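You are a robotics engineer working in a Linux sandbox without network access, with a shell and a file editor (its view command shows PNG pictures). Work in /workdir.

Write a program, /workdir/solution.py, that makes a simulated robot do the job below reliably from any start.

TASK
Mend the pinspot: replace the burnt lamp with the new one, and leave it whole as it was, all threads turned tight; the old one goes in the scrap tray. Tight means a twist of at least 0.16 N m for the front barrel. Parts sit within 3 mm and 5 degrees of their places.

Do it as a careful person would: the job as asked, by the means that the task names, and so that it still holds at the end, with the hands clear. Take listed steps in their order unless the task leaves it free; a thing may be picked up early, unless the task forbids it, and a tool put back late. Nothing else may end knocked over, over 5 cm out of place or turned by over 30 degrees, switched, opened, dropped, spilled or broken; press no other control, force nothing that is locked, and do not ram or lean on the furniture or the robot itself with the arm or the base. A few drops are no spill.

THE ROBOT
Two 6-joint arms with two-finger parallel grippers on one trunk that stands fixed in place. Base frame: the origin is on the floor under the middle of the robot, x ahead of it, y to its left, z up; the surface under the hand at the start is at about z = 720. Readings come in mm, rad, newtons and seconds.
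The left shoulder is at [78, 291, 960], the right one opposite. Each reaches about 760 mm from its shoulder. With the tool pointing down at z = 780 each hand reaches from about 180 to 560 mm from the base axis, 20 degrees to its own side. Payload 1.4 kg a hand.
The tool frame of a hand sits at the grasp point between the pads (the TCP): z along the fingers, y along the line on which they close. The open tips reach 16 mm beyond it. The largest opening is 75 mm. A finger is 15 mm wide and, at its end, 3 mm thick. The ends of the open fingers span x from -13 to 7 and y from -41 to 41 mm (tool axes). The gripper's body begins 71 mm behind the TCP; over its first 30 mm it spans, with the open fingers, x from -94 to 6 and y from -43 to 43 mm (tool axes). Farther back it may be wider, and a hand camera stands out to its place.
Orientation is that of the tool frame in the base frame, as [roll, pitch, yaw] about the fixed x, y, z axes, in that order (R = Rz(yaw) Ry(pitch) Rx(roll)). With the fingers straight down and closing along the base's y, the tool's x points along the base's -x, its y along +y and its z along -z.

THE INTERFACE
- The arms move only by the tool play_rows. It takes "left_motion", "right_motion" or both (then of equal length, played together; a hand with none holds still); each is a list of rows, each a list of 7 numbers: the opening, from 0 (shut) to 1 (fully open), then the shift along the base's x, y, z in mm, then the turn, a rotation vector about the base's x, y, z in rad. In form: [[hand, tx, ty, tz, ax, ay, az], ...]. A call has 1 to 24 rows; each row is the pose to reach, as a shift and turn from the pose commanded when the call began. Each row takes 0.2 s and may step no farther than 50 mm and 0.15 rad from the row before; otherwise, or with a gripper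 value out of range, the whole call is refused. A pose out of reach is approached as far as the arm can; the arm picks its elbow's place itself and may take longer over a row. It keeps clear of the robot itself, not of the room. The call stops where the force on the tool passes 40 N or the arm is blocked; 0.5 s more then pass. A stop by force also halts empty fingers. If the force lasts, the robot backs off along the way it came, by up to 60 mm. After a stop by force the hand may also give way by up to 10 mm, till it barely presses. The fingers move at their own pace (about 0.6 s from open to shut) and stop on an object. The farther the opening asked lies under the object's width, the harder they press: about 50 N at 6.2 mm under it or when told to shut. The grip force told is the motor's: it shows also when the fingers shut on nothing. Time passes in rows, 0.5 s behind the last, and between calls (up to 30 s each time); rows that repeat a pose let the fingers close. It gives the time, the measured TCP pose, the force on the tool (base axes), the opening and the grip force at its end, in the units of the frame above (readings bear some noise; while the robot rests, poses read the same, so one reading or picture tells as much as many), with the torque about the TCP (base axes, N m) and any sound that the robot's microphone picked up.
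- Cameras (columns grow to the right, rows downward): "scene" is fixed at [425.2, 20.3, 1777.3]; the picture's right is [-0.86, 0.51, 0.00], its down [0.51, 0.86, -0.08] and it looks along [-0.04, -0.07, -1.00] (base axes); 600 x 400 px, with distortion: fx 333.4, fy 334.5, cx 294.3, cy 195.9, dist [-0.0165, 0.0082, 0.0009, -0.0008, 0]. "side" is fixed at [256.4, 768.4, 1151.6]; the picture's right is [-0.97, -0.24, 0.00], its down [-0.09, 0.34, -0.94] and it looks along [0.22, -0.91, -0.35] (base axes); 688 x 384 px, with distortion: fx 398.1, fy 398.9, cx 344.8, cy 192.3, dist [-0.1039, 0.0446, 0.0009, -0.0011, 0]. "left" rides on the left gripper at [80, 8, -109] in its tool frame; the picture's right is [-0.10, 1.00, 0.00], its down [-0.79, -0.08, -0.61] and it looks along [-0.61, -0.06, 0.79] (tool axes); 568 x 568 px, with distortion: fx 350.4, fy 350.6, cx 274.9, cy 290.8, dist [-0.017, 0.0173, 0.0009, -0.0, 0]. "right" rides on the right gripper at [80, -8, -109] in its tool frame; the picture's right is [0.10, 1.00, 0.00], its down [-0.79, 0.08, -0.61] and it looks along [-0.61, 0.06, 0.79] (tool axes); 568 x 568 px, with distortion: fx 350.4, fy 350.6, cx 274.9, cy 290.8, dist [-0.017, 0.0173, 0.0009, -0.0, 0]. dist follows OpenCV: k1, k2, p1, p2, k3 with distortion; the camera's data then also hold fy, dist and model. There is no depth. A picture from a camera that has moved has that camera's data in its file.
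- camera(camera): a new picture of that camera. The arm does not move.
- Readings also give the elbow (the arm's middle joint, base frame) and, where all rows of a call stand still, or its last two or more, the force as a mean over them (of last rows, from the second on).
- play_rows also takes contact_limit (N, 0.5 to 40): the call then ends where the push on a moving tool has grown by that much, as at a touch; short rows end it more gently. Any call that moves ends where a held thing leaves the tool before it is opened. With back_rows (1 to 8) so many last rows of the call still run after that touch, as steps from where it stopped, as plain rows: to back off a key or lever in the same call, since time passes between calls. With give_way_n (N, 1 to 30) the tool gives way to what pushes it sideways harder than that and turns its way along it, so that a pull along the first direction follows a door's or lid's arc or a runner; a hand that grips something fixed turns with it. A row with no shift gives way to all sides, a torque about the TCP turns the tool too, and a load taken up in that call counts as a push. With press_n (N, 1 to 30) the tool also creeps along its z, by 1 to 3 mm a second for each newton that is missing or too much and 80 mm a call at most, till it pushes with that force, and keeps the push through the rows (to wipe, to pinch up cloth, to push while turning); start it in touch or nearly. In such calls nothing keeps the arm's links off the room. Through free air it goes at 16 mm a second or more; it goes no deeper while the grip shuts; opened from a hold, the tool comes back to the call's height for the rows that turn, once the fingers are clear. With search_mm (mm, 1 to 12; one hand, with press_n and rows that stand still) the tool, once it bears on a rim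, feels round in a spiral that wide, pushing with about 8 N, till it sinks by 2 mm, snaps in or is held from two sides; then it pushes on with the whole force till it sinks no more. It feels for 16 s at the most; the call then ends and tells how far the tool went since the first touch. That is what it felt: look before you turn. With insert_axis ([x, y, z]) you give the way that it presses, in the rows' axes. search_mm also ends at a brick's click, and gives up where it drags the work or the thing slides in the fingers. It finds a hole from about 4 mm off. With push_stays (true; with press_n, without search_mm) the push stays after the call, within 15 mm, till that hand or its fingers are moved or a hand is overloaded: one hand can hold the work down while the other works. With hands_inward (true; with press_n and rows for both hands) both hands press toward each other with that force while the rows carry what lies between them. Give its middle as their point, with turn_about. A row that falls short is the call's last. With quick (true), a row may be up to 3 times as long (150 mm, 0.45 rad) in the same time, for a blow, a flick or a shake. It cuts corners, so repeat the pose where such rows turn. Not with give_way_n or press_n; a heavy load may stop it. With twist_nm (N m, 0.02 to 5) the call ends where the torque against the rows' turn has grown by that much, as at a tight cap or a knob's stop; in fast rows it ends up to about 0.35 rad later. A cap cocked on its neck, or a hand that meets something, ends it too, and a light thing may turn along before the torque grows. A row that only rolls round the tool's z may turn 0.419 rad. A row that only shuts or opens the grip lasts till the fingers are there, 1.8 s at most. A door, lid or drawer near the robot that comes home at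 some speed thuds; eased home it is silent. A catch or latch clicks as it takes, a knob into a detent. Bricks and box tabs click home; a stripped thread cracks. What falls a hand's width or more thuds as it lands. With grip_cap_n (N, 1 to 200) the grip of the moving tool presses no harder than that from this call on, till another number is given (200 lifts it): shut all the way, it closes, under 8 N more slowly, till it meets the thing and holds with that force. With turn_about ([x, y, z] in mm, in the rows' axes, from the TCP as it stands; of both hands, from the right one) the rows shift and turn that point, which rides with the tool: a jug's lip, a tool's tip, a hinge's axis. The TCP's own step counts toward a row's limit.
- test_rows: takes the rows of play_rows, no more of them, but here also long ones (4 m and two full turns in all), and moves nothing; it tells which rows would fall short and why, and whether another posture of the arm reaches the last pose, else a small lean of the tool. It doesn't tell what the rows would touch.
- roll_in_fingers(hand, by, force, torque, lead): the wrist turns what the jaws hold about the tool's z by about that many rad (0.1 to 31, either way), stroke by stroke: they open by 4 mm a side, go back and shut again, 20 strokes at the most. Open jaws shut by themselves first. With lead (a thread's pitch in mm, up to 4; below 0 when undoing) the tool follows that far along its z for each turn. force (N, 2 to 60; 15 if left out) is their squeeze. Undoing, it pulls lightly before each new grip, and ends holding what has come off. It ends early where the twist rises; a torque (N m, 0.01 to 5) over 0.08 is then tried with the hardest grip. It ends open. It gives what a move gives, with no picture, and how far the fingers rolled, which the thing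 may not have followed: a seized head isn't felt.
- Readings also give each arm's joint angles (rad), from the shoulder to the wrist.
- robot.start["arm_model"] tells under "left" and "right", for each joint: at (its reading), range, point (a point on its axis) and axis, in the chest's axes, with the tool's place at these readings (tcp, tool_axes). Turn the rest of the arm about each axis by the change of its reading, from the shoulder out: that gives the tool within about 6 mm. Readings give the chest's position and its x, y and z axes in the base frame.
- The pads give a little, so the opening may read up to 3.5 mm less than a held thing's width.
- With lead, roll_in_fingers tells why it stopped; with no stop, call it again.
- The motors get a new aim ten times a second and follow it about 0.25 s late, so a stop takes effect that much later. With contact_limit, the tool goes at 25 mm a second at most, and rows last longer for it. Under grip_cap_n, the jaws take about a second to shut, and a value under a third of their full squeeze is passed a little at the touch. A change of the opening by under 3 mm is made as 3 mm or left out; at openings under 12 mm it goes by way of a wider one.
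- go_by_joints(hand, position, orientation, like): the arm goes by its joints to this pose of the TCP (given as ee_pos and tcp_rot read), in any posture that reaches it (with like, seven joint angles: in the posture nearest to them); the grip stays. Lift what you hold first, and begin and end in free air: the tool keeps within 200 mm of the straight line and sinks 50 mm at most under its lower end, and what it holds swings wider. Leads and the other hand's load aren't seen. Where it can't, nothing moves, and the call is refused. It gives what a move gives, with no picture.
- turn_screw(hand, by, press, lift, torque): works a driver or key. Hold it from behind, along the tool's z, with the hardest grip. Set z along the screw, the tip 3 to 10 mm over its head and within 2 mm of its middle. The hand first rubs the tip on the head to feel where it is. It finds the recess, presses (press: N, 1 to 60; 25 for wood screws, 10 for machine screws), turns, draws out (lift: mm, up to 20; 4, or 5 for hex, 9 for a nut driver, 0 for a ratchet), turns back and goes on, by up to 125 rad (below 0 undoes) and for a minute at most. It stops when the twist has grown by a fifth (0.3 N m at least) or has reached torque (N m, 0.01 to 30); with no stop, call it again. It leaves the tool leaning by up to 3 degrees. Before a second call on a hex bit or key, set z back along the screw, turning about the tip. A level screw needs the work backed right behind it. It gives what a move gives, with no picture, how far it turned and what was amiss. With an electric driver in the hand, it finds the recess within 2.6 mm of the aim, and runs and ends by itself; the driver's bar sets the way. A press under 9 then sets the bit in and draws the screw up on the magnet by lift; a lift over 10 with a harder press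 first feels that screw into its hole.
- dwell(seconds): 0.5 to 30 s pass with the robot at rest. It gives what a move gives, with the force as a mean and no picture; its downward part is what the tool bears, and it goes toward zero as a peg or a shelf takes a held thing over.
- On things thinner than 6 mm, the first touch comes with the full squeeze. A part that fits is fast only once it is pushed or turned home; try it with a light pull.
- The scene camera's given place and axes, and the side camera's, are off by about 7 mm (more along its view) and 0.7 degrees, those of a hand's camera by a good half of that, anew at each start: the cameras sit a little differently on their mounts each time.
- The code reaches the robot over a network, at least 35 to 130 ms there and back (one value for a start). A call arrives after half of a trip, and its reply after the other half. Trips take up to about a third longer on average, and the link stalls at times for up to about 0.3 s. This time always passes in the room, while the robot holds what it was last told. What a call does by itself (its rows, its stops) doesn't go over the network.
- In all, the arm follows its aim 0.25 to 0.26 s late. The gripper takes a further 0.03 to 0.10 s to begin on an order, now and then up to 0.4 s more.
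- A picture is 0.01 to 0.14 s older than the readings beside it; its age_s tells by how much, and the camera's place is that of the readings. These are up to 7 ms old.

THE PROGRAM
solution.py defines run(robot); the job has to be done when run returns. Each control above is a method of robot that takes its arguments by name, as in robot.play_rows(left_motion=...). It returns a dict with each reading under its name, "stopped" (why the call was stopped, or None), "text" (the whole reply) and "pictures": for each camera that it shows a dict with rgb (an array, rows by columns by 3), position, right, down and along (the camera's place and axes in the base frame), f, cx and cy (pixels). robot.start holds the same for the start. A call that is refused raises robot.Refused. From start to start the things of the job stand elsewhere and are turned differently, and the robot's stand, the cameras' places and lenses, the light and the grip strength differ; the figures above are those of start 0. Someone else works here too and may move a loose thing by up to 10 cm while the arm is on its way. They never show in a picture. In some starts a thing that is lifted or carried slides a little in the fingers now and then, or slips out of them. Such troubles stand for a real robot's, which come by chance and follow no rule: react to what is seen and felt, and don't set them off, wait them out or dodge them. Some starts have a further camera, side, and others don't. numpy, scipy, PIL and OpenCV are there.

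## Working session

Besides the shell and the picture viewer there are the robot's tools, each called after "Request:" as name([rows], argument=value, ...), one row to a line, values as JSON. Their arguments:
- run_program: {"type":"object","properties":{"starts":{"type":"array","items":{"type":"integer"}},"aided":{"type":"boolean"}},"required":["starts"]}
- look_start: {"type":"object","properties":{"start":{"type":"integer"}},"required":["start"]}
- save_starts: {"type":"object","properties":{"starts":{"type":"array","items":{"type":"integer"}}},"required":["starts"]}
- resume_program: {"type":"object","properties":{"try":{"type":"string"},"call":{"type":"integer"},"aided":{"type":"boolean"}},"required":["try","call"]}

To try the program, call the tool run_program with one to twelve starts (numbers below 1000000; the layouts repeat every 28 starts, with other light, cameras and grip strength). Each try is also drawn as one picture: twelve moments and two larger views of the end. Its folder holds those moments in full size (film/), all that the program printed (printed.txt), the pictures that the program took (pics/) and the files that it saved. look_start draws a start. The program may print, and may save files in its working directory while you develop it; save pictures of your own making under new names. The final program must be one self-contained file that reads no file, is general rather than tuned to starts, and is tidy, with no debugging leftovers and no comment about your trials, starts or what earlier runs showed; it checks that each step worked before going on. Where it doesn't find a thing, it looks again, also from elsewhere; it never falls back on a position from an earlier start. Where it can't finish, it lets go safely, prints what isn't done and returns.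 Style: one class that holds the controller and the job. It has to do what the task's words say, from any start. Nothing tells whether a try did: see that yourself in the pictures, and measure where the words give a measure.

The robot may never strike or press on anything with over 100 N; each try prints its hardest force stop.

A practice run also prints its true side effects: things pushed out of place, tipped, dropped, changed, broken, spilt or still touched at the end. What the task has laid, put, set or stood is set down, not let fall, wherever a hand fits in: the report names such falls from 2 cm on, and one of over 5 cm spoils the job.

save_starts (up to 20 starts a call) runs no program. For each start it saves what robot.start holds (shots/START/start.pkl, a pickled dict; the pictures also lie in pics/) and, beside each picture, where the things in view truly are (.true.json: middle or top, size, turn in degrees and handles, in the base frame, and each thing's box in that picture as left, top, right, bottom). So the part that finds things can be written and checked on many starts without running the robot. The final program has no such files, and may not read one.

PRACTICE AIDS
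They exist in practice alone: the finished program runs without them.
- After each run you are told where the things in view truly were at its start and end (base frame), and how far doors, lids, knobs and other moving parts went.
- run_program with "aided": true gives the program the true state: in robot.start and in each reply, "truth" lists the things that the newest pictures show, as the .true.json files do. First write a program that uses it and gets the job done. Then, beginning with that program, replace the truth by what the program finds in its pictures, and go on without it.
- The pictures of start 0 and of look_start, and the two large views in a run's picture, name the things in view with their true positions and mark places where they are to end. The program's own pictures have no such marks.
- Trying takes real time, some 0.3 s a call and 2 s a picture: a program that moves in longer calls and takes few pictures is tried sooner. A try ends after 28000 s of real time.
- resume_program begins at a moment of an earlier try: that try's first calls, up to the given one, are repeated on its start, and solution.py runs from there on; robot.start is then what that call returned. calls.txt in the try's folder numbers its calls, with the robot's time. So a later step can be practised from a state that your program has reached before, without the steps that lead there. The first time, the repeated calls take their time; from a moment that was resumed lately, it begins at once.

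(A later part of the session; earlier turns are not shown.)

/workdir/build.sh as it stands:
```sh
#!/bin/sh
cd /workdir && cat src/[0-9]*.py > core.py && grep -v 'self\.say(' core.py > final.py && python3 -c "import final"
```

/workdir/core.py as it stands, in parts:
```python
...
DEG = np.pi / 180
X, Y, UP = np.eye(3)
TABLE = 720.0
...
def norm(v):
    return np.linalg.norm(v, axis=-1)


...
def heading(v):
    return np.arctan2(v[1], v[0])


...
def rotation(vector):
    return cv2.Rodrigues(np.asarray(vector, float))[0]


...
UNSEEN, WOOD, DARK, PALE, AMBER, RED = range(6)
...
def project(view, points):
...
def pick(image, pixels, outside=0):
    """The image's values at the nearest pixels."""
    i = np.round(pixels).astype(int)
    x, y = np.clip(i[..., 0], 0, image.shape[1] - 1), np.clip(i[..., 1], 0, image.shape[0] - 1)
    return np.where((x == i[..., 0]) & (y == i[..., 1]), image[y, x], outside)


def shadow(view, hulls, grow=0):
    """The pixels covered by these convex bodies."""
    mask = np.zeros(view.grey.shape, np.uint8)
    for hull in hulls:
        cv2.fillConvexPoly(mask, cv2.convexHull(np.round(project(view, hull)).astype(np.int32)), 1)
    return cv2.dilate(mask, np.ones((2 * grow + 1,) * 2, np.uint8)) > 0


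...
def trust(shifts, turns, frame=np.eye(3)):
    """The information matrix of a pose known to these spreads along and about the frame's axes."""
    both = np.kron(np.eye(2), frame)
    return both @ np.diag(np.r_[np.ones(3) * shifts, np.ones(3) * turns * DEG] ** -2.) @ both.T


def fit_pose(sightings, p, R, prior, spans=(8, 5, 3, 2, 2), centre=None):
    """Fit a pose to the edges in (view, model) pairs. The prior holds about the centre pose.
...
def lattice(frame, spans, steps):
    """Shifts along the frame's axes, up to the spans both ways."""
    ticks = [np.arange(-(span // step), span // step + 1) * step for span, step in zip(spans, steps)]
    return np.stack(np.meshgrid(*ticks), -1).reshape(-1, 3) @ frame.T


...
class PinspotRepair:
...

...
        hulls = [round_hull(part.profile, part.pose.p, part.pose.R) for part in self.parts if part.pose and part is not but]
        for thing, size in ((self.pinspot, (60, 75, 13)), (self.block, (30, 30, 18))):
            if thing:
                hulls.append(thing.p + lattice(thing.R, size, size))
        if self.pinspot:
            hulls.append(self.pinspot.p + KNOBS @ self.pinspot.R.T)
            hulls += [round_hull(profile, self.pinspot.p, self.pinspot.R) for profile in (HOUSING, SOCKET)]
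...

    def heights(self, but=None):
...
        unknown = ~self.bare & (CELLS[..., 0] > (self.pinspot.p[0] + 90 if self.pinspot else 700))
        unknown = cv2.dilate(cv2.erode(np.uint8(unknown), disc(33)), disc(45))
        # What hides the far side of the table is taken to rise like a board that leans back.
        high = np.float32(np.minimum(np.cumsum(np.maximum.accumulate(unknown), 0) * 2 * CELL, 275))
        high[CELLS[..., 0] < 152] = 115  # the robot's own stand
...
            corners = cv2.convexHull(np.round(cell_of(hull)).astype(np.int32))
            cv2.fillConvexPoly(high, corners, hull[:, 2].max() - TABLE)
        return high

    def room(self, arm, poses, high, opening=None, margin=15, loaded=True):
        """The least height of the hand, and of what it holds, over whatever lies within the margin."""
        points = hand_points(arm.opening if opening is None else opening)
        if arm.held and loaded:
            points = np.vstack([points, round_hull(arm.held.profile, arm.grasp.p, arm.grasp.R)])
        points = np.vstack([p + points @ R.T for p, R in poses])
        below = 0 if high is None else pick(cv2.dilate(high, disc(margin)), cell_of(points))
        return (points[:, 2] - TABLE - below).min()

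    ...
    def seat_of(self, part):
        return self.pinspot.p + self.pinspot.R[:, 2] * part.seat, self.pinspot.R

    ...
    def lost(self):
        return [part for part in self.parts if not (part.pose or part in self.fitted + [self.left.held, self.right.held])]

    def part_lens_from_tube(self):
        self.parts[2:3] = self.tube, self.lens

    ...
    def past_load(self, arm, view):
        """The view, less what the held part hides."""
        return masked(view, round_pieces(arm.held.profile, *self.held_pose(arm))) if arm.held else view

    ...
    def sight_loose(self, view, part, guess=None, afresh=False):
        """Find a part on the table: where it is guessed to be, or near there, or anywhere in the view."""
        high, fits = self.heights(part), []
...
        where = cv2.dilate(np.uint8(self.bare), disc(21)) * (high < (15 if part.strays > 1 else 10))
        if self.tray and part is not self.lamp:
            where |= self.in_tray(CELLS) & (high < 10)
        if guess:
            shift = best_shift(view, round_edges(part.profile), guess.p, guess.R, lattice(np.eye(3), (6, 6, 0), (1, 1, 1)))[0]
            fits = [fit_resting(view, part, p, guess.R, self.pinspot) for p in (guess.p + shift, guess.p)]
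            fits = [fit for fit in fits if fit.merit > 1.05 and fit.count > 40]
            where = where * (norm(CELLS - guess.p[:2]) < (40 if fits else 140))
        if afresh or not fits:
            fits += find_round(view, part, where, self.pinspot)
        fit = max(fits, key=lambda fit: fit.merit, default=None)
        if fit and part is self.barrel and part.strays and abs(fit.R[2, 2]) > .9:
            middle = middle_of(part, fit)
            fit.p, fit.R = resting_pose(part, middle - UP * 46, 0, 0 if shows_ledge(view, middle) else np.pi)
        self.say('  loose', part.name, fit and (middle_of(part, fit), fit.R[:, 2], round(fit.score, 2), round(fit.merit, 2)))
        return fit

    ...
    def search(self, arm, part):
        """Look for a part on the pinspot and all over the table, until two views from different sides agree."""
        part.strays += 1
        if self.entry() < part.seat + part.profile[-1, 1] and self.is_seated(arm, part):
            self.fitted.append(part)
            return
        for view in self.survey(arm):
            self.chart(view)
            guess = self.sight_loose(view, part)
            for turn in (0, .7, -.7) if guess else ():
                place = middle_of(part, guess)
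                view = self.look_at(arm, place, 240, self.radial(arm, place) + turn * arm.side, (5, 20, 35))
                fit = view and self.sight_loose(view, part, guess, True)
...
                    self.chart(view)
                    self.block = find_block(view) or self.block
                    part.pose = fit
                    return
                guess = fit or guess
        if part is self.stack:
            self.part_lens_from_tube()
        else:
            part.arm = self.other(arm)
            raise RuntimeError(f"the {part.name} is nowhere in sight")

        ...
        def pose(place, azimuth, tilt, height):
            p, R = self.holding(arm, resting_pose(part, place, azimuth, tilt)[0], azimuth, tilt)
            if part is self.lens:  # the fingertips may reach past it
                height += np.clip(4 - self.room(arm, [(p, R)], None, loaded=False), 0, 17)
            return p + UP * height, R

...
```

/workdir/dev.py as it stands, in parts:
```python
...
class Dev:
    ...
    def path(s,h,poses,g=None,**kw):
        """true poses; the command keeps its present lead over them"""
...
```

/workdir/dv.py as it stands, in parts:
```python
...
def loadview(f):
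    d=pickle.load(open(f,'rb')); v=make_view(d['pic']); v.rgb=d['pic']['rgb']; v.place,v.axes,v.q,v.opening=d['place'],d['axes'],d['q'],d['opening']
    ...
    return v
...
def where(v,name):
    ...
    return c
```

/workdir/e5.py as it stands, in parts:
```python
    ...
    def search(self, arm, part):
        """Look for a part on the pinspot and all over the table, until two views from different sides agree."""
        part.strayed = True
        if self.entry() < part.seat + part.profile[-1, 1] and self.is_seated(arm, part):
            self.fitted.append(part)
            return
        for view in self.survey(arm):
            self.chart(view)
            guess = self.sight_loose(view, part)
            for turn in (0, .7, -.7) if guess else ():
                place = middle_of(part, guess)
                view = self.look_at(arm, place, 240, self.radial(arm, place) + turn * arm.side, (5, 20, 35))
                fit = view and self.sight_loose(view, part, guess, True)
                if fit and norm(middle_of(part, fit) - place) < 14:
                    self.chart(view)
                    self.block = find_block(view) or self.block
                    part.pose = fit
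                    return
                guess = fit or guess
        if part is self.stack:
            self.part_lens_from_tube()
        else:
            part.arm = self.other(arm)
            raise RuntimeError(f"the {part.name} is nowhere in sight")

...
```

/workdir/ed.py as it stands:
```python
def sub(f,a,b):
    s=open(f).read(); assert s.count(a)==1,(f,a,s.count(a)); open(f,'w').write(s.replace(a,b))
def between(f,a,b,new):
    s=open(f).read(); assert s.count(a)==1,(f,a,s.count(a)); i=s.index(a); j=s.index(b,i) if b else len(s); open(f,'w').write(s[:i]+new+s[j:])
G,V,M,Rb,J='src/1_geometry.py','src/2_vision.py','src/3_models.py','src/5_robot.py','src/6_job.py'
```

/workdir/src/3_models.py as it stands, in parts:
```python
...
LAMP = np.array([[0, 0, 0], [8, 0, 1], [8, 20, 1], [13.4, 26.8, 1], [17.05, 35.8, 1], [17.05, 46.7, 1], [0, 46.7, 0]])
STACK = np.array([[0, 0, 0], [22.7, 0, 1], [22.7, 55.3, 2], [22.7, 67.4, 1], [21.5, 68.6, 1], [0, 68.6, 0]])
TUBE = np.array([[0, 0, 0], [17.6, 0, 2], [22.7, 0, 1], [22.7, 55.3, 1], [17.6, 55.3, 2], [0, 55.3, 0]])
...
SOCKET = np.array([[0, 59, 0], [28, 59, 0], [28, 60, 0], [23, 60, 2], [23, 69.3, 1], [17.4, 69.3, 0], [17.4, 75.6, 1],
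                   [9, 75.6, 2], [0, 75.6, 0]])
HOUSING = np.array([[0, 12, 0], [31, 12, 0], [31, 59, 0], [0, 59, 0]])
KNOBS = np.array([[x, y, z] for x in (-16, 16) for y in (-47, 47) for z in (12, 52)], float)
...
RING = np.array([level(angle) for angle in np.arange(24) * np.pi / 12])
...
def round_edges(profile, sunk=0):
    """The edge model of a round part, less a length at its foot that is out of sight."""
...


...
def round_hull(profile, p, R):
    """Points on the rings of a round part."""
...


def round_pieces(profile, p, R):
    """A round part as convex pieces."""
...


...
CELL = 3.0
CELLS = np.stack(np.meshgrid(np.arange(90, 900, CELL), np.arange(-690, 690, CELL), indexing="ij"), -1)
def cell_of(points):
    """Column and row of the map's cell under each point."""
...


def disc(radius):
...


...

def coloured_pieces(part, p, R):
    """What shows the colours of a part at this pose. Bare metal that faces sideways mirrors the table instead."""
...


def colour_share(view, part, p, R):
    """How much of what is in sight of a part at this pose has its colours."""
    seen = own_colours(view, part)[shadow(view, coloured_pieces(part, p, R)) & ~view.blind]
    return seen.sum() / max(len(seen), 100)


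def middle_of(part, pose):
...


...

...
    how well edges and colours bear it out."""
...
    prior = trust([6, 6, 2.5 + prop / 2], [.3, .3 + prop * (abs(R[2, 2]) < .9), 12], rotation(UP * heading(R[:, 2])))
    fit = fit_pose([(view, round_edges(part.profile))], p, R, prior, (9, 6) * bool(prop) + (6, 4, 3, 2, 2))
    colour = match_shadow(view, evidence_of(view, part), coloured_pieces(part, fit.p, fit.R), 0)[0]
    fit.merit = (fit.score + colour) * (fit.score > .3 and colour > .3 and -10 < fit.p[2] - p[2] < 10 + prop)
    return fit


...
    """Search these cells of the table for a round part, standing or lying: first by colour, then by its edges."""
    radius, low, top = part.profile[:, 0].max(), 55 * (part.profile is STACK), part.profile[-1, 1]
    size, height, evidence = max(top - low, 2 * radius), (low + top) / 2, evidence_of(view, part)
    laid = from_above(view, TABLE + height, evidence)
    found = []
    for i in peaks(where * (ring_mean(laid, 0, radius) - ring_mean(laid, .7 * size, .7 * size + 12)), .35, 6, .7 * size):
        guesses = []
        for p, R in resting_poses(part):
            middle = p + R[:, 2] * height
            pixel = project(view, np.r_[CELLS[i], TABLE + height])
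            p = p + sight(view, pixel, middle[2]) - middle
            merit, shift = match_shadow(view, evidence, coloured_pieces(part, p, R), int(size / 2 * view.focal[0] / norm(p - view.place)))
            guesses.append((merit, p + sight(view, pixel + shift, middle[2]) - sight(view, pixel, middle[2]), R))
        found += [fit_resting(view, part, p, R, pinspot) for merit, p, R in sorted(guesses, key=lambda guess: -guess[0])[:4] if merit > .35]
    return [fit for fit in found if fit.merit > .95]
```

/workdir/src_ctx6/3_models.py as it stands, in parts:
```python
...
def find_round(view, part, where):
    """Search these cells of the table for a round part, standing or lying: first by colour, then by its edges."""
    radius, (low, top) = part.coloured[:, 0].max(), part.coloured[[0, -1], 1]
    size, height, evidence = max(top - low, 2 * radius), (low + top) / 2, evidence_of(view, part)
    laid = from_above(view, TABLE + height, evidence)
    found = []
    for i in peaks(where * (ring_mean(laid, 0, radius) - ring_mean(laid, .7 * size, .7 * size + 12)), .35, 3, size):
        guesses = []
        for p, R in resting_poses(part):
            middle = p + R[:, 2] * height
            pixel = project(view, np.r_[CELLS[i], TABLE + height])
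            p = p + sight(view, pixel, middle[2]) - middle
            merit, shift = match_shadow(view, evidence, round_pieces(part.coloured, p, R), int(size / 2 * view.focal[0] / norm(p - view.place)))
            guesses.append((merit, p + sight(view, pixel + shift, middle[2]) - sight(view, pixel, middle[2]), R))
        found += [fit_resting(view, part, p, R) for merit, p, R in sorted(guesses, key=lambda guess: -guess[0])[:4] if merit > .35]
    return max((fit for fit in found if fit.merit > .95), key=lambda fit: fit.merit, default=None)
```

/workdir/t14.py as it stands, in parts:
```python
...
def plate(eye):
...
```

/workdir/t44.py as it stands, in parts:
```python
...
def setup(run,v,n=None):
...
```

View /workdir/v/a.png

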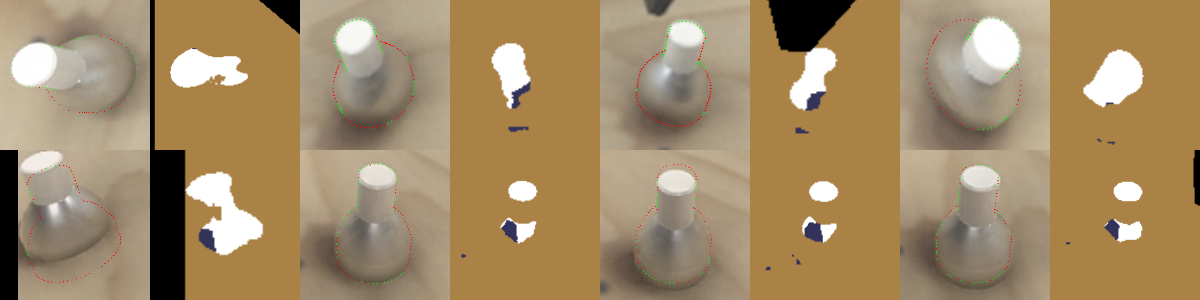

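```bash
cd /workdir; cat > e6.py <<'E'
from ed import *
between(M,'def coloured_pieces(','def colour_share','''def coloured_pieces(part, p, R):
    """What shows the colours of a part at this pose. Bare metal that faces sideways mirrors the table instead."""
    if part.profile is STACK or part.profile is TUBE and R[2, 2] > .7:
        return round_pieces(np.maximum(part.profile, [0, 55, 0]), p, R)
    if part.name == "new lamp" and R[2, 2] < -.7:
        return round_pieces(np.minimum(LAMP, [8, 1, 0]), p, R)
    return round_pieces(part.profile, p, R)


''')
between(M,'def fit_resting(','    fit = fit_pose([(view, round_edges(part.profile))]','''def fit_resting(view, part, p, R, pinspot):
    """Fit a part that stands or lies on the table, perhaps propped up by the pinspot's plate. Its merit is
    how well edges and colours bear it out."""
    spine = p + np.linspace(.1, .9, 5)[:, None] * part.profile[-1, 1] * R[:, 2]
    prop = 12 * int((abs((spine - pinspot.p) @ pinspot.R[:, :2]) < [60, 75]).all(1).any())
    prior = trust([6, 6, 2.5 + prop / 2], [.3, .3 + prop * (abs(R[2, 2]) < .9), 12], rotation(UP * heading(R[:, 2])))
''')
sub(M,'(9, 6) * int(prop > 5) +','(9, 6) * bool(prop) +')
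sub(M,'def find_round(view, part, where, high):','def find_round(view, part, where, pinspot):')
sub(M,'found += [fit_resting(view, part, p, R, high) for','found += [fit_resting(view, part, p, R, pinspot) for')
sub(M,'.7 * size + 12)), .35, 3, size)','.7 * size + 12)), .35, 6, .7 * size)')
between(Rb,'    def heights(self','    def room(','''    def things(self, but=None):
        """Convex hulls of the things whose places are known, lowest first. A lost part may be back on its seat."""
        hulls = [round_hull(part.profile, part.pose.p, part.pose.R) for part in self.parts if part.pose and part is not but]
        for thing, size in ((self.pinspot, (60, 75, 13)), (self.block, (30, 30, 18))):
            if thing:
                hulls.append(thing.p + lattice(thing.R, size, size))
        if self.pinspot:
            hulls.append(self.pinspot.p + KNOBS @ self.pinspot.R.T)
            hulls += [round_hull(profile, self.pinspot.p, self.pinspot.R) for profile in (HOUSING, SOCKET)]
            hulls += [round_hull(part.profile, *self.seat_of(part)) for part in self.fitted + self.lost() if part is not but]
        return sorted(hulls, key=lambda hull: hull[:, 2].max())

    def heights(self, but=None):
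        """How high the things on each cell of the table reach."""
        unknown = ~self.bare & (CELLS[..., 0] > (self.pinspot.p[0] + 90 if self.pinspot else 700))
        unknown = cv2.dilate(cv2.erode(np.uint8(unknown), disc(33)), disc(45))
        # What hides the far side of the table is taken to rise like a board that leans back.
        high = np.float32(np.minimum(np.cumsum(np.maximum.accumulate(unknown), 0) * 2 * CELL, 275))
        high[CELLS[..., 0] < 152] = 115  # the robot's own stand
        tray = [self.tray.p + lattice(self.tray.R, size, size) for size in ((78, 58, 32), (68, 48, 4))] if self.tray else []
        for hull in tray + self.things(but):  # the tray's walls, then the floor between them
            corners = cv2.convexHull(np.round(cell_of(hull)).astype(np.int32))
            cv2.fillConvexPoly(high, corners, hull[:, 2].max() - TABLE)
        return high

''')
sub(J,'''        high, fits = self.heights(part), []
''','''        high, fits = self.heights(part), []
        known = shadow(view, self.things(part), 4) & (view.colours == DARK)
        view = Record(**{**vars(view), "colours": np.where(known, UNSEEN, view.colours)})
''')
sub(J,'fit_resting(view, part, p, guess.R, high)','fit_resting(view, part, p, guess.R, self.pinspot)')
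sub(J,'find_round(view, part, where, high)','find_round(view, part, where, self.pinspot)')
sub(J,'if fit and norm(middle_of(part, fit) - place) < 14:','if fit and fit.merit > 1.25 - .1 * part.strays and norm(middle_of(part, fit) - place) < 14:')
E
python3 e6.py && ./build.sh; cat > t65.py <<'E'
from t44 import *
import sys
from multiprocessing import Pool
N={'lamp':'new lamp','barrel':'front barrel','tube':'lens tube','lens':'amber filter lens','stack':'lens tube','burnt':'burnt lamp'}
def one(job_):
    run,f,key=job_; v=loadview(f); 
    try: j,a=setup(run,v)
    except Exception: return None
    part=getattr(j,key); T=v.d['truth'].get(N[key])
    if not T or T['centre'][2]>770 or a.held is part: return None
    if key in('tube','lens') and j.stack in j.parts: j.part_lens_from_tube()
    c=where(v,N[key]); part.pose=None; v=j.past_load(a,v); d=norm(c-v.place)
    vis=d<450 and (c-v.place)@v.axes[:,2]>0 and pick(~v.blind,project(v,c+RING*18),False).all()
    g=j.sight_loose(v,part); ok=bool(g) and norm((middle_of(part,g)-c)[:2])<18
    return run[:3]+':'+run[9:],v.name,vis,ok,g and round(g.merit,2),g and middle_of(part,g)[:2].round().tolist(),g and round(abs(np.arccos(g.R[2,2])/DEG-T['tilt']))
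def test(key,sel):
    jobs=[(os.path.basename(r),f,key) for pat,lo,hi in sel for r in sorted(glob.glob('runs/'+pat)) for f in sorted(glob.glob(r+'/views/*.pkl')) if lo<=int(f[-7:-4])<=hi]
    with Pool(2) as P: R=[r for r in P.map(one,jobs) if r]
    vis=[r for r in R if r[2]]; good=sorted(r[4] for r in R if r[3])
    print(key,'visible',len(vis),'found',sum(r[3] for r in vis),'merits',np.percentile(good,[0,10,50]).round(2) if good else '','wrong tilt',[r[:2] for r in R if r[3] and r[6]>25])
    print('  missed',[r[:2] for r in vis if not r[3]][:14]); print('  ghosts',len([r for r in R if r[4] and not r[3]]),sorted([(float(r[4]),)+r[:2]+(r[5],) for r in R if r[4] and not r[3]])[::-1][:6])
if __name__=='__main__':
    test('lamp',[('051_start7',227,265)])
    test('lamp',[('047_start*',35,40),('051_start*',35,40)])
    test('tube',[('047_start32',190,215),('051_start1',190,220)])
    test('lens',[('047_start32',190,215),('051_start1',190,220)])
    test('barrel',[('036_start13',305,330),('051_start5',170,200),('051_start9',320,345)])
E
time python3 t65.py 2>&1 | sed "s/'//g" | cut -c1-420
```

```text
lamp visible 8 found 4 merits [1.1 1.1 1.2] wrong tilt []
  missed [(051:7, 235), (051:7, 253), (051:7, 255), (051:7, 257)]
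  ghosts 4 [(1.13, 051:7, 257, [699.0, 295.0]), (1.05, 051:7, 235, [590.0, -27.0]), (0.96, 051:7, 259, [593.0, 86.0]), (0.95, 051:7, 265, [826.0, -123.0])]
lamp visible 38 found 38 merits [1.  1.2 1.5] wrong tilt []
  missed []
  ghosts 1 [(1.03, 047:39, 040, [436.0, 22.0])]
tube visible 13 found 13 merits [1.1 1.1 1.4] wrong tilt []
  missed []
  ghosts 2 [(1.04, 047:32, 204, [874.0, -73.0]), (1.02, 051:1, 199, [613.0, 123.0])]
lens visible 15 found 15 merits [1.4 1.6 1.7] wrong tilt [(047:32, 192), (047:32, 206), (051:1, 211)]
  missed []
  ghosts 0 []
barrel visible 12 found 9 merits [1.1 1.2 1.6] wrong tilt []
  missed [(036:13, 311), (051:5, 176), (051:5, 194)]
  ghosts 2 [(1.93, 036:13, 311, [276.0, -91.0]), (0.98, 051:9, 335, [157.0, -189.0])]
real	0m53.966s
user	1m38.904s
sys	0m2.034s
```

```bash
cd /workdir; ls; wc -l src/*.py; cat build.sh; cat drv.py; cat drv2.py; cat drops.txt
```

```text
__pycache__
build.sh
cal0.pkl
cal3.pkl
calib.pkl
chk.sh
core.py
dev.py
drops.txt
drv.py
drv2.py
dv.py
e1.py
e2.py
e3.py
e4.py
e5.py
e6.py
ed.py
fallback_043.py
final.py
fing.pkl
fit.py
kin.py
mont.py
mount.pkl
pics
prof.py
res.sh
runs
sfm.py
shots
solution.py
src
src_ctx3
src_ctx4
src_ctx5
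src_ctx6
start0
summ.py
t1.py
t10.py
t11.py
t12.py
t13.py
t14.py
t15.py
t16.py
t17.py
t18.py
t19.py
t2.py
t20.py
t21.py
t22.py
t22b.py
t23.py
t24.py
t25.py
t26.py
t27.py
t28.py
t29.py
t3.py
t30.py
t31.py
t32.py
t33.py
t34.py
t35.py
t36.py
t37.py
t38.py
t4.py
t40.py
t41.py
t42.py
t43.py
t44.py
t45.py
t46.py
t47.py
t48.py
t49.py
t5.py
t50.py
t51.py
t52.py
t53.py
t54.py
t55.py
t56.py
t57.py
t58.py
t59.py
t6.py
t60.py
t61.py
t62.py
t63.py
t64.py
t65.py
t7.py
t8.py
t9.py
v
v0.pkl
vis.py
wrap.py
  127 src/1_geometry.py
  195 src/2_vision.py
  270 src/3_models.py
  368 src/5_robot.py
  730 src/6_job.py
 1690 total
#!/bin/sh
cd /workdir && cat src/[0-9]*.py > core.py && grep -v 'self\.say(' core.py > final.py && python3 -c "import final"
import sys; sys.path.insert(0,'/workdir')
from wrap import *
def run(robot):
    out=sys.stdout; sys.stdout=open('log.txt','w',buffering=1)
    try: Job(Spy(robot)).run()
    except Exception as e: traceback.print_exc(file=sys.stdout); print('FAILED',repr(e),file=out)
    for l in open('log.txt'):
        if l.startswith(('The pin','Not done')): print(l.strip(),file=out)
import sys; sys.path.insert(0,'/workdir')
from wrap import *
def run(robot):
    out=sys.stdout; sys.stdout=open('log.txt','w',buffering=1)
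    k=int(os.getcwd().split('start')[-1]); j=Job(Spy(robot)); j.drop=eval(open('/workdir/drops.txt').read()).get(k)
    try: j.run()
    except Exception as e: traceback.print_exc(file=sys.stdout); print('FAILED',repr(e),file=out)
    for l in open('log.txt'):
        if l.startswith(('The pin','Not done')): print(l.strip(),file=out)
{1:('stack',0,.5),2:('stack',0,.8),3:('stack',1,.3),4:('stack',1,.6),5:('barrel',0,.5),6:('barrel',0,.85),7:('barrel',1,.4),8:('burnt',0,.8),9:('burnt',1,.4),10:('lamp',0,.6)}
```

```bash
cd /workdir; cat src/1_geometry.py src/2_vision.py
```

```text
"""Mend the pinspot: open it, change the lamp, close it again.

The motors' readings are off by degrees, so each arm first calibrates its hand camera on its own
fingers and its joints on the pinspot. From then on every part is placed by fitting its outline in
the hand camera's pictures, on the table as well as in the fingers. Lengths are in mm.
"""
from itertools import product
from types import SimpleNamespace as Record

import cv2
import numpy as np
from scipy.ndimage import binary_fill_holes, map_coordinates
from scipy.optimize import least_squares
from scipy.spatial.transform import Rotation

DEG = np.pi / 180
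X, Y, UP = np.eye(3)
TABLE = 720.0
TIGHT = 0.16  # N m
STIFFNESS = np.array([80e3, 80e3, 80e3, 10e3, 10e3, 10e3])  # of the joints, in N mm a radian
FORWARD, SIDEWAYS = (0, 25, -25, 50, -50), (-90, 90, -75, 75, -105, 105)  # turns of the hand from the way its arm points
JOINTS = [0, 1, 3, 4, 5, 6]  # the third of the seven readings belongs to no joint


# ---------------------------------------------------------------- rotations and arm kinematics

def norm(v):
    return np.linalg.norm(v, axis=-1)


def unit(v):
    return v / np.maximum(norm(v), 1e-12)[..., None]


def cross(a, b):
    return a[..., [1, 2, 0]] * b[..., [2, 0, 1]] - a[..., [2, 0, 1]] * b[..., [1, 2, 0]]


def wrap(angle):
    return (angle + np.pi) % (2 * np.pi) - np.pi


def heading(v):
    return np.arctan2(v[1], v[0])


def level(azimuth):
    return np.array([np.cos(azimuth), np.sin(azimuth), 0.0])


def rotation(vector):
    return cv2.Rodrigues(np.asarray(vector, float))[0]


def turn_of(matrix):
    return Rotation.from_matrix(matrix).as_rotvec()


def swing(a, b):
    """The least rotation that takes direction a to direction b."""
    axis = cross(a, b)
    return rotation(unit(axis) * np.arctan2(norm(axis), a @ b))


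def leaning(azimuth, lean):
    """Tool axes with the fingers tipped from straight down toward the azimuth, the camera behind."""
    return rotation(UP * azimuth) @ rotation(-Y * lean) @ np.diag([-1.0, 1.0, -1.0])


def forward(arm, q):
    """Tool place, tool axes and Jacobian at these joint angles."""
    R, t, points, axes = np.eye(3), np.zeros(3), np.empty((6, 3)), np.empty((6, 3))
    for i in range(6):
        points[i], axes[i] = R @ arm.points[i] + t, R @ arm.axes[i]
        R = R @ rotation(arm.axes[i] * (q[i] - arm.rest[i]))
        t = points[i] - R @ arm.points[i]
    p = R @ arm.tcp + t
    return p, R @ arm.frame, np.vstack([cross(axes, p - points).T, axes.T])


def inverse(arm, p, R, q):
    """Joint angles near q that give this pose, or None."""
    scale = np.array([.005] * 3 + [1] * 3)
    for _ in range(30):
        p0, R0, J = forward(arm, q)
        error, J = np.r_[p - p0, turn_of(R @ R0.T)] * scale, J * scale[:, None]
        if norm(error) < 3e-5:
            return q
        step = np.linalg.solve(J.T @ J + 1e-4 * np.eye(6), J.T @ error)
        q = q + step * min(1, .5 / abs(step).max())
        q[2] = max(q[2], .02)
    return None


def true_pose(arm, q):
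    p, R, _ = forward(arm, q + arm.offsets)
    return p + arm.shift, R


def leeway(arm, q):
    """How far a posture keeps from the joints' limits, from a straight elbow, and from a wrist bent hard at long reach."""
    return np.r_[q - arm.limits[:, 0], arm.limits[:, 1] - q, q[2] - .42, 1.1 + .35 * q[2] - q[3]]


def posture(arm, p, R, q=None, margin=.04):
    """The joint readings at which the tool truly has this pose, or None if it is out of reach."""
    if any(norm(p - place) < 30 and norm(turn_of(R @ axes.T)) < .3 for place, axes in arm.shunned):
        return None
    q = inverse(arm, p - arm.shift, R, (arm.rest if q is None else q) + arm.offsets)
    return None if q is None or leeway(arm, q - arm.offsets).min() < margin else q - arm.offsets


def nearest(arm, p, R, q):
    """The posture for this pose; if there is none, one that gives up some of the turn to keep the place."""
    def misfit(q):
        place, axes = true_pose(arm, q)
        return np.r_[place - p, 40 * turn_of(axes @ R.T), 1000 * np.minimum(leeway(arm, q), 0)]
    exact = posture(arm, p, R, q, 0)
    return least_squares(misfit, q, max_nfev=12).x if exact is None else exact


def eased(count):
    """Shares of a move for so many rows, speeding up and slowing down over a few of them."""
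    i = np.arange(count) + .5
    speed = np.minimum(np.minimum(i, count - i), 4)
    return np.cumsum(speed) / speed.sum()


# ---------------------------------------------------------------- pictures and edge fitting
# An edge sample is a row: point (3), tangent (3), outward direction (3), kind of step.

BRIGHTER, DARKER, ANY = 1, -1, 0  # what the outside of an edge is, beside its inside
UNSEEN, WOOD, DARK, PALE, AMBER, RED = range(6)


def sort_colours(rgb, warmth):
    """Name each pixel's colour, taking the picture's wood, of about this warmth, as the measure of its light and cast."""
    logs = np.log(cv2.GaussianBlur(rgb, (0, 0), .8) + 6)
    warm, red, grey = logs[..., 0] - logs[..., 2], logs[..., 0] - logs[..., 1], rgb.mean(2)
    redness, light = warmth / 3, 135
    for width in (.15, .1, .1):
        wood = (abs(warm - warmth) < width) & (grey > 60) & (red < .3)
        if wood.sum() > 5000:
            warmth, redness, light = (np.median(x[wood]) for x in (warm, red, grey))
    colours = np.where(grey < .62 * light, DARK, PALE)
    colours[(warm > warmth - .17) & (grey > .3 * light)] = WOOD
    lit = rgb[..., 0] > .35 * light
    colours[lit & (warm > warmth + .55)] = AMBER
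    colours[lit & (red > redness + .25) & (warm - warmth < 1.3 * (red - redness))] = RED
    return colours.astype(np.uint8), warmth


def make_view(picture, wood=.4):
    rgb = cv2.GaussianBlur(np.asarray(picture["rgb"], np.float32), (0, 0), .6)
    warmth = cv2.GaussianBlur(rgb[..., 0] - rgb[..., 2], (0, 0), .6)
    axes = np.array([picture["right"], picture["down"], picture["along"]], float).T
    colours, wood = sort_colours(rgb, wood)
    return Record(grey=rgb.mean(2), warmth=warmth, colours=colours, wood=wood, blind=np.zeros(rgb.shape[:2], bool),
                  place=np.array(picture["position"], float), axes=Rotation.from_matrix(axes).as_matrix(),
                  focal=np.array([picture["f"], picture.get("fy", picture["f"])]),
                  centre=np.array([picture["cx"], picture["cy"]]),
                  dist=np.array(picture.get("dist", [0] * 5), float))


def project(view, points):
    local = (points - view.place) @ view.axes
    depth = np.maximum(local[..., 2], 1e-3)
    x, y = np.clip(local[..., 0] / depth, -9, 9), np.clip(local[..., 1] / depth, -9, 9)
    k1, k2, p1, p2, k3 = view.dist
    r2 = np.minimum(x * x + y * y, 2.5)
    gain = 1 + r2 * (k1 + r2 * (k2 + r2 * k3))
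    return np.stack([x * gain + 2 * p1 * x * y + p2 * (r2 + 2 * x * x),
                     y * gain + 2 * p2 * x * y + p1 * (r2 + 2 * y * y)], -1) * view.focal + view.centre


def sight(view, pixel, height):
    """The point at this height that the pixel shows."""
    plain = (np.reshape(pixel, (1, 1, 2)) - view.centre) / view.focal
    ray = view.axes @ np.r_[cv2.undistortPoints(plain, np.eye(3), view.dist).ravel(), 1]
    return view.place + ray * (height - view.place[2]) / ray[2]


def pick(image, pixels, outside=0):
    """The image's values at the nearest pixels."""
    i = np.round(pixels).astype(int)
    x, y = np.clip(i[..., 0], 0, image.shape[1] - 1), np.clip(i[..., 1], 0, image.shape[0] - 1)
    return np.where((x == i[..., 0]) & (y == i[..., 1]), image[y, x], outside)


def shadow(view, hulls, grow=0):
    """The pixels covered by these convex bodies."""
    mask = np.zeros(view.grey.shape, np.uint8)
    for hull in hulls:
        cv2.fillConvexPoly(mask, cv2.convexHull(np.round(project(view, hull)).astype(np.int32)), 1)
    return cv2.dilate(mask, np.ones((2 * grow + 1,) * 2, np.uint8)) > 0


def masked(view, hulls):
    """The view with these convex bodies blanked out as well."""
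    return Record(**{**vars(view), "blind": view.blind | shadow(view, hulls, 4)})


def line(a, b, outward, kind, count):
    a, b = np.array(a, float), np.array(b, float)
    share = (np.arange(count)[:, None] + .5) / count
    return np.c_[a + share * (b - a), np.tile(np.r_[unit(b - a), outward, kind], (count, 1))]


def hidden(profile, points, eye):
    """Which points does a solid of revolution about z hide from the eye?"""
    way = points[:, None] + unit(eye - points)[:, None] * np.arange(3, 160, 3.)[:, None]
    radius = np.interp(way[..., 2], profile[:, 1] + 1e-6 * np.arange(len(profile)), profile[:, 0], 0, 0)
    return (np.hypot(way[..., 0], way[..., 1]) < radius - .3).any(1)


def outline(profile, eye, spacing=2.5):
    """Edge samples of a solid of revolution about z. Its profile runs from the foot to the top in
    rows of radius, height and a mark: 0 for no edge, 1 for the outline only, 2 for a visible ring."""
    r, z, mark = profile.T
    steps = np.diff(profile[:, :2], axis=0)
    nr, nz = unit(steps)[:, 1], -unit(steps)[:, 0]
    reach, toward = np.hypot(eye[0], eye[1]), heading(eye)
    rows = []
    for i in range(len(steps)):
        lever = nr[i] * r[i] - nz[i] * (eye[2] - z[i])
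        if mark[i] and mark[i + 1] and abs(lever) < nr[i] * reach and norm(steps[i]) > spacing:
            for side in (-1, 1):
                e = level(toward + side * np.arccos(lever / (nr[i] * reach)))
                rows.append(line(e * r[i] + UP * z[i], e * r[i + 1] + UP * z[i + 1], e * nr[i] + UP * nz[i],
                                 ANY, int(norm(steps[i]) / spacing)))
        if i and mark[i]:
            angle = np.linspace(-np.pi, np.pi, 2 * int(np.pi * r[i] / spacing) + 1, endpoint=False)
            below, above = (nr[k] * (reach * np.cos(angle) - r[i]) + nz[k] * (eye[2] - z[i]) > 0 for k in (i - 1, i))
            convex = nr[i - 1] * nz[i] - nz[i - 1] * nr[i] > 0
            e = level(0)[None] * np.cos(toward + angle)[:, None] + Y * np.sin(toward + angle)[:, None]
            ring = np.c_[e * r[i] + UP * z[i], cross(UP, e), e * (nr[i - 1] + nr[i]) + UP * (nz[i - 1] + nz[i]), 0 * angle]
            ring[below & above, 6:9] = (e * steps[i, 0] + UP * steps[i, 1])[below & above]
            rows.append(ring[(below != above) & convex | below & above & (mark[i] == 2)])
    rows = np.vstack(rows)
    return rows[~hidden(profile, rows[:, :3], eye)]


def image_edges(view, model, p, R):
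    """The model's edge samples that are in sight: points, pixels, outward normals and kinds."""
    rows = model((view.place - p) @ R)
    points = p + rows[:, :3] @ R.T
    pixels = project(view, points)
    along = project(view, points + .5 * rows[:, 3:6] @ R.T) - pixels
    out = project(view, points + .5 * rows[:, 6:9] @ R.T) - pixels
    normals = unit(along[:, ::-1] * [1, -1])
    normals *= np.where((normals * out).sum(1) < 0, -1, 1)[:, None]
    seen = ~pick(view.blind, pixels, True) & (pixels > 3).all(1) & (pixels < np.array(view.grey.shape[::-1]) - 4).all(1)
    return points[seen], pixels[seen], normals[seen], rows[seen, 9]


def find_edges(view, pixels, normals, kinds, span):
    """How far along its normal each edge truly lies, and whether there is one."""
    offsets = np.arange(-span - 1, span + 1.01, .5)
    at = pixels[:, None] + offsets[:, None] * normals[:, None]
    at = at + np.array([-1, 0, 1])[:, None, None, None] * (normals[:, ::-1] * [-1, 1])[:, None]
    grey, warmth = (map_coordinates(image, [at[..., 1], at[..., 0]], order=1, mode="nearest").mean(0)
                    for image in (view.grey, view.warmth))
    grey, warmth, offsets = grey[:, 2:] - grey[:, :-2], warmth[:, 2:] - warmth[:, :-2], offsets[1:-1]
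    step = np.where(kinds[:, None] == ANY, np.hypot(grey, warmth), grey * kinds[:, None])
    k = np.argmax((step * np.exp(-.5 * (offsets / (1.2 * span)) ** 2))[:, 1:-1], 1) + 1
    a, b, c = (step[np.arange(len(k)), k + j] for j in (-1, 0, 1))
    shift = offsets[k] + .25 * (a - c) / np.minimum(a - 2 * b + c, -1e-6)
    return shift - .18 * kinds, (b >= a) & (b >= c) & (b > 5)  # blur shifts an edge to its dark side


def trust(shifts, turns, frame=np.eye(3)):
    """The information matrix of a pose known to these spreads along and about the frame's axes."""
    both = np.kron(np.eye(2), frame)
    return both @ np.diag(np.r_[np.ones(3) * shifts, np.ones(3) * turns * DEG] ** -2.) @ both.T


def fit_pose(sightings, p, R, prior, spans=(8, 5, 3, 2, 2), centre=None):
    """Fit a pose to the edges in (view, model) pairs. The prior holds about the centre pose.
    The score is the share of edge samples that are met."""
    p0, R0 = centre or (p, R)
    fit = Record(p=p, R=R, score=0.0, count=0, information=np.zeros((6, 6)))
    for span in spans:
        slopes, gaps, total = [np.zeros((0, 6))], [np.zeros(0)], 0
        for view, model in sightings:
            points, pixels, normals, kinds = image_edges(view, model, fit.p, fit.R)
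            if len(points):
                gap, found = find_edges(view, pixels, normals, kinds, span)
                slope = np.stack([((project(view, points + .1 * e) - pixels) * normals).sum(1) * 10 for e in np.eye(3)], 1)
                slopes.append(np.c_[slope, cross(points - fit.p, slope)][found])
                gaps.append(gap[found])
                total += len(points)
        J, gap, x = np.vstack(slopes), np.concatenate(gaps), np.zeros(6)
        off = np.r_[fit.p - p0, turn_of(fit.R @ R0.T)]
        for width in (max(span * .6, 1), max(span * .35, .6), max(span * .25, .5), max(span * .25, .5)):
            weight = 2 / (1 + ((J @ x - gap) / width) ** 2) ** 2
            fit.information = J.T @ (J * weight[:, None])
            x = np.linalg.solve(fit.information + prior, J.T @ (weight * gap) - prior @ off)
        fit.p, fit.R = fit.p + x[:3], rotation(x[3:]) @ fit.R
        fit.count = int((abs(J @ x - gap) < 1).sum())
        fit.score = fit.count / max(total, 30)
    return fit


def best_shift(view, model, p, R, shifts):
    """Of these shifts of the model, the one that lays it best on the picture's edges, and how well."""
    points, _, normals, kinds = image_edges(view, model, p, R)
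    if len(points) < 10:
        return np.zeros(3), 0.0
    keep = slice(None, None, 1 + len(points) // 100)
    soft = cv2.GaussianBlur(np.log(view.grey + 15), (0, 0), 2)
    gy, gx = np.where(view.blind, 0, np.gradient(soft))
    pixels = project(view, points[keep] + shifts[:, None])
    step = pick(gx, pixels) * normals[keep, 0] + pick(gy, pixels) * normals[keep, 1]
    merit = np.clip(np.where(kinds[keep] == ANY, abs(step), step * kinds[keep]), -.02, .1).mean(1)
    return shifts[merit.argmax()], merit.max()


def lattice(frame, spans, steps):
    """Shifts along the frame's axes, up to the spans both ways."""
    ticks = [np.arange(-(span // step), span // step + 1) * step for span, step in zip(spans, steps)]
    return np.stack(np.meshgrid(*ticks), -1).reshape(-1, 3) @ frame.T
```

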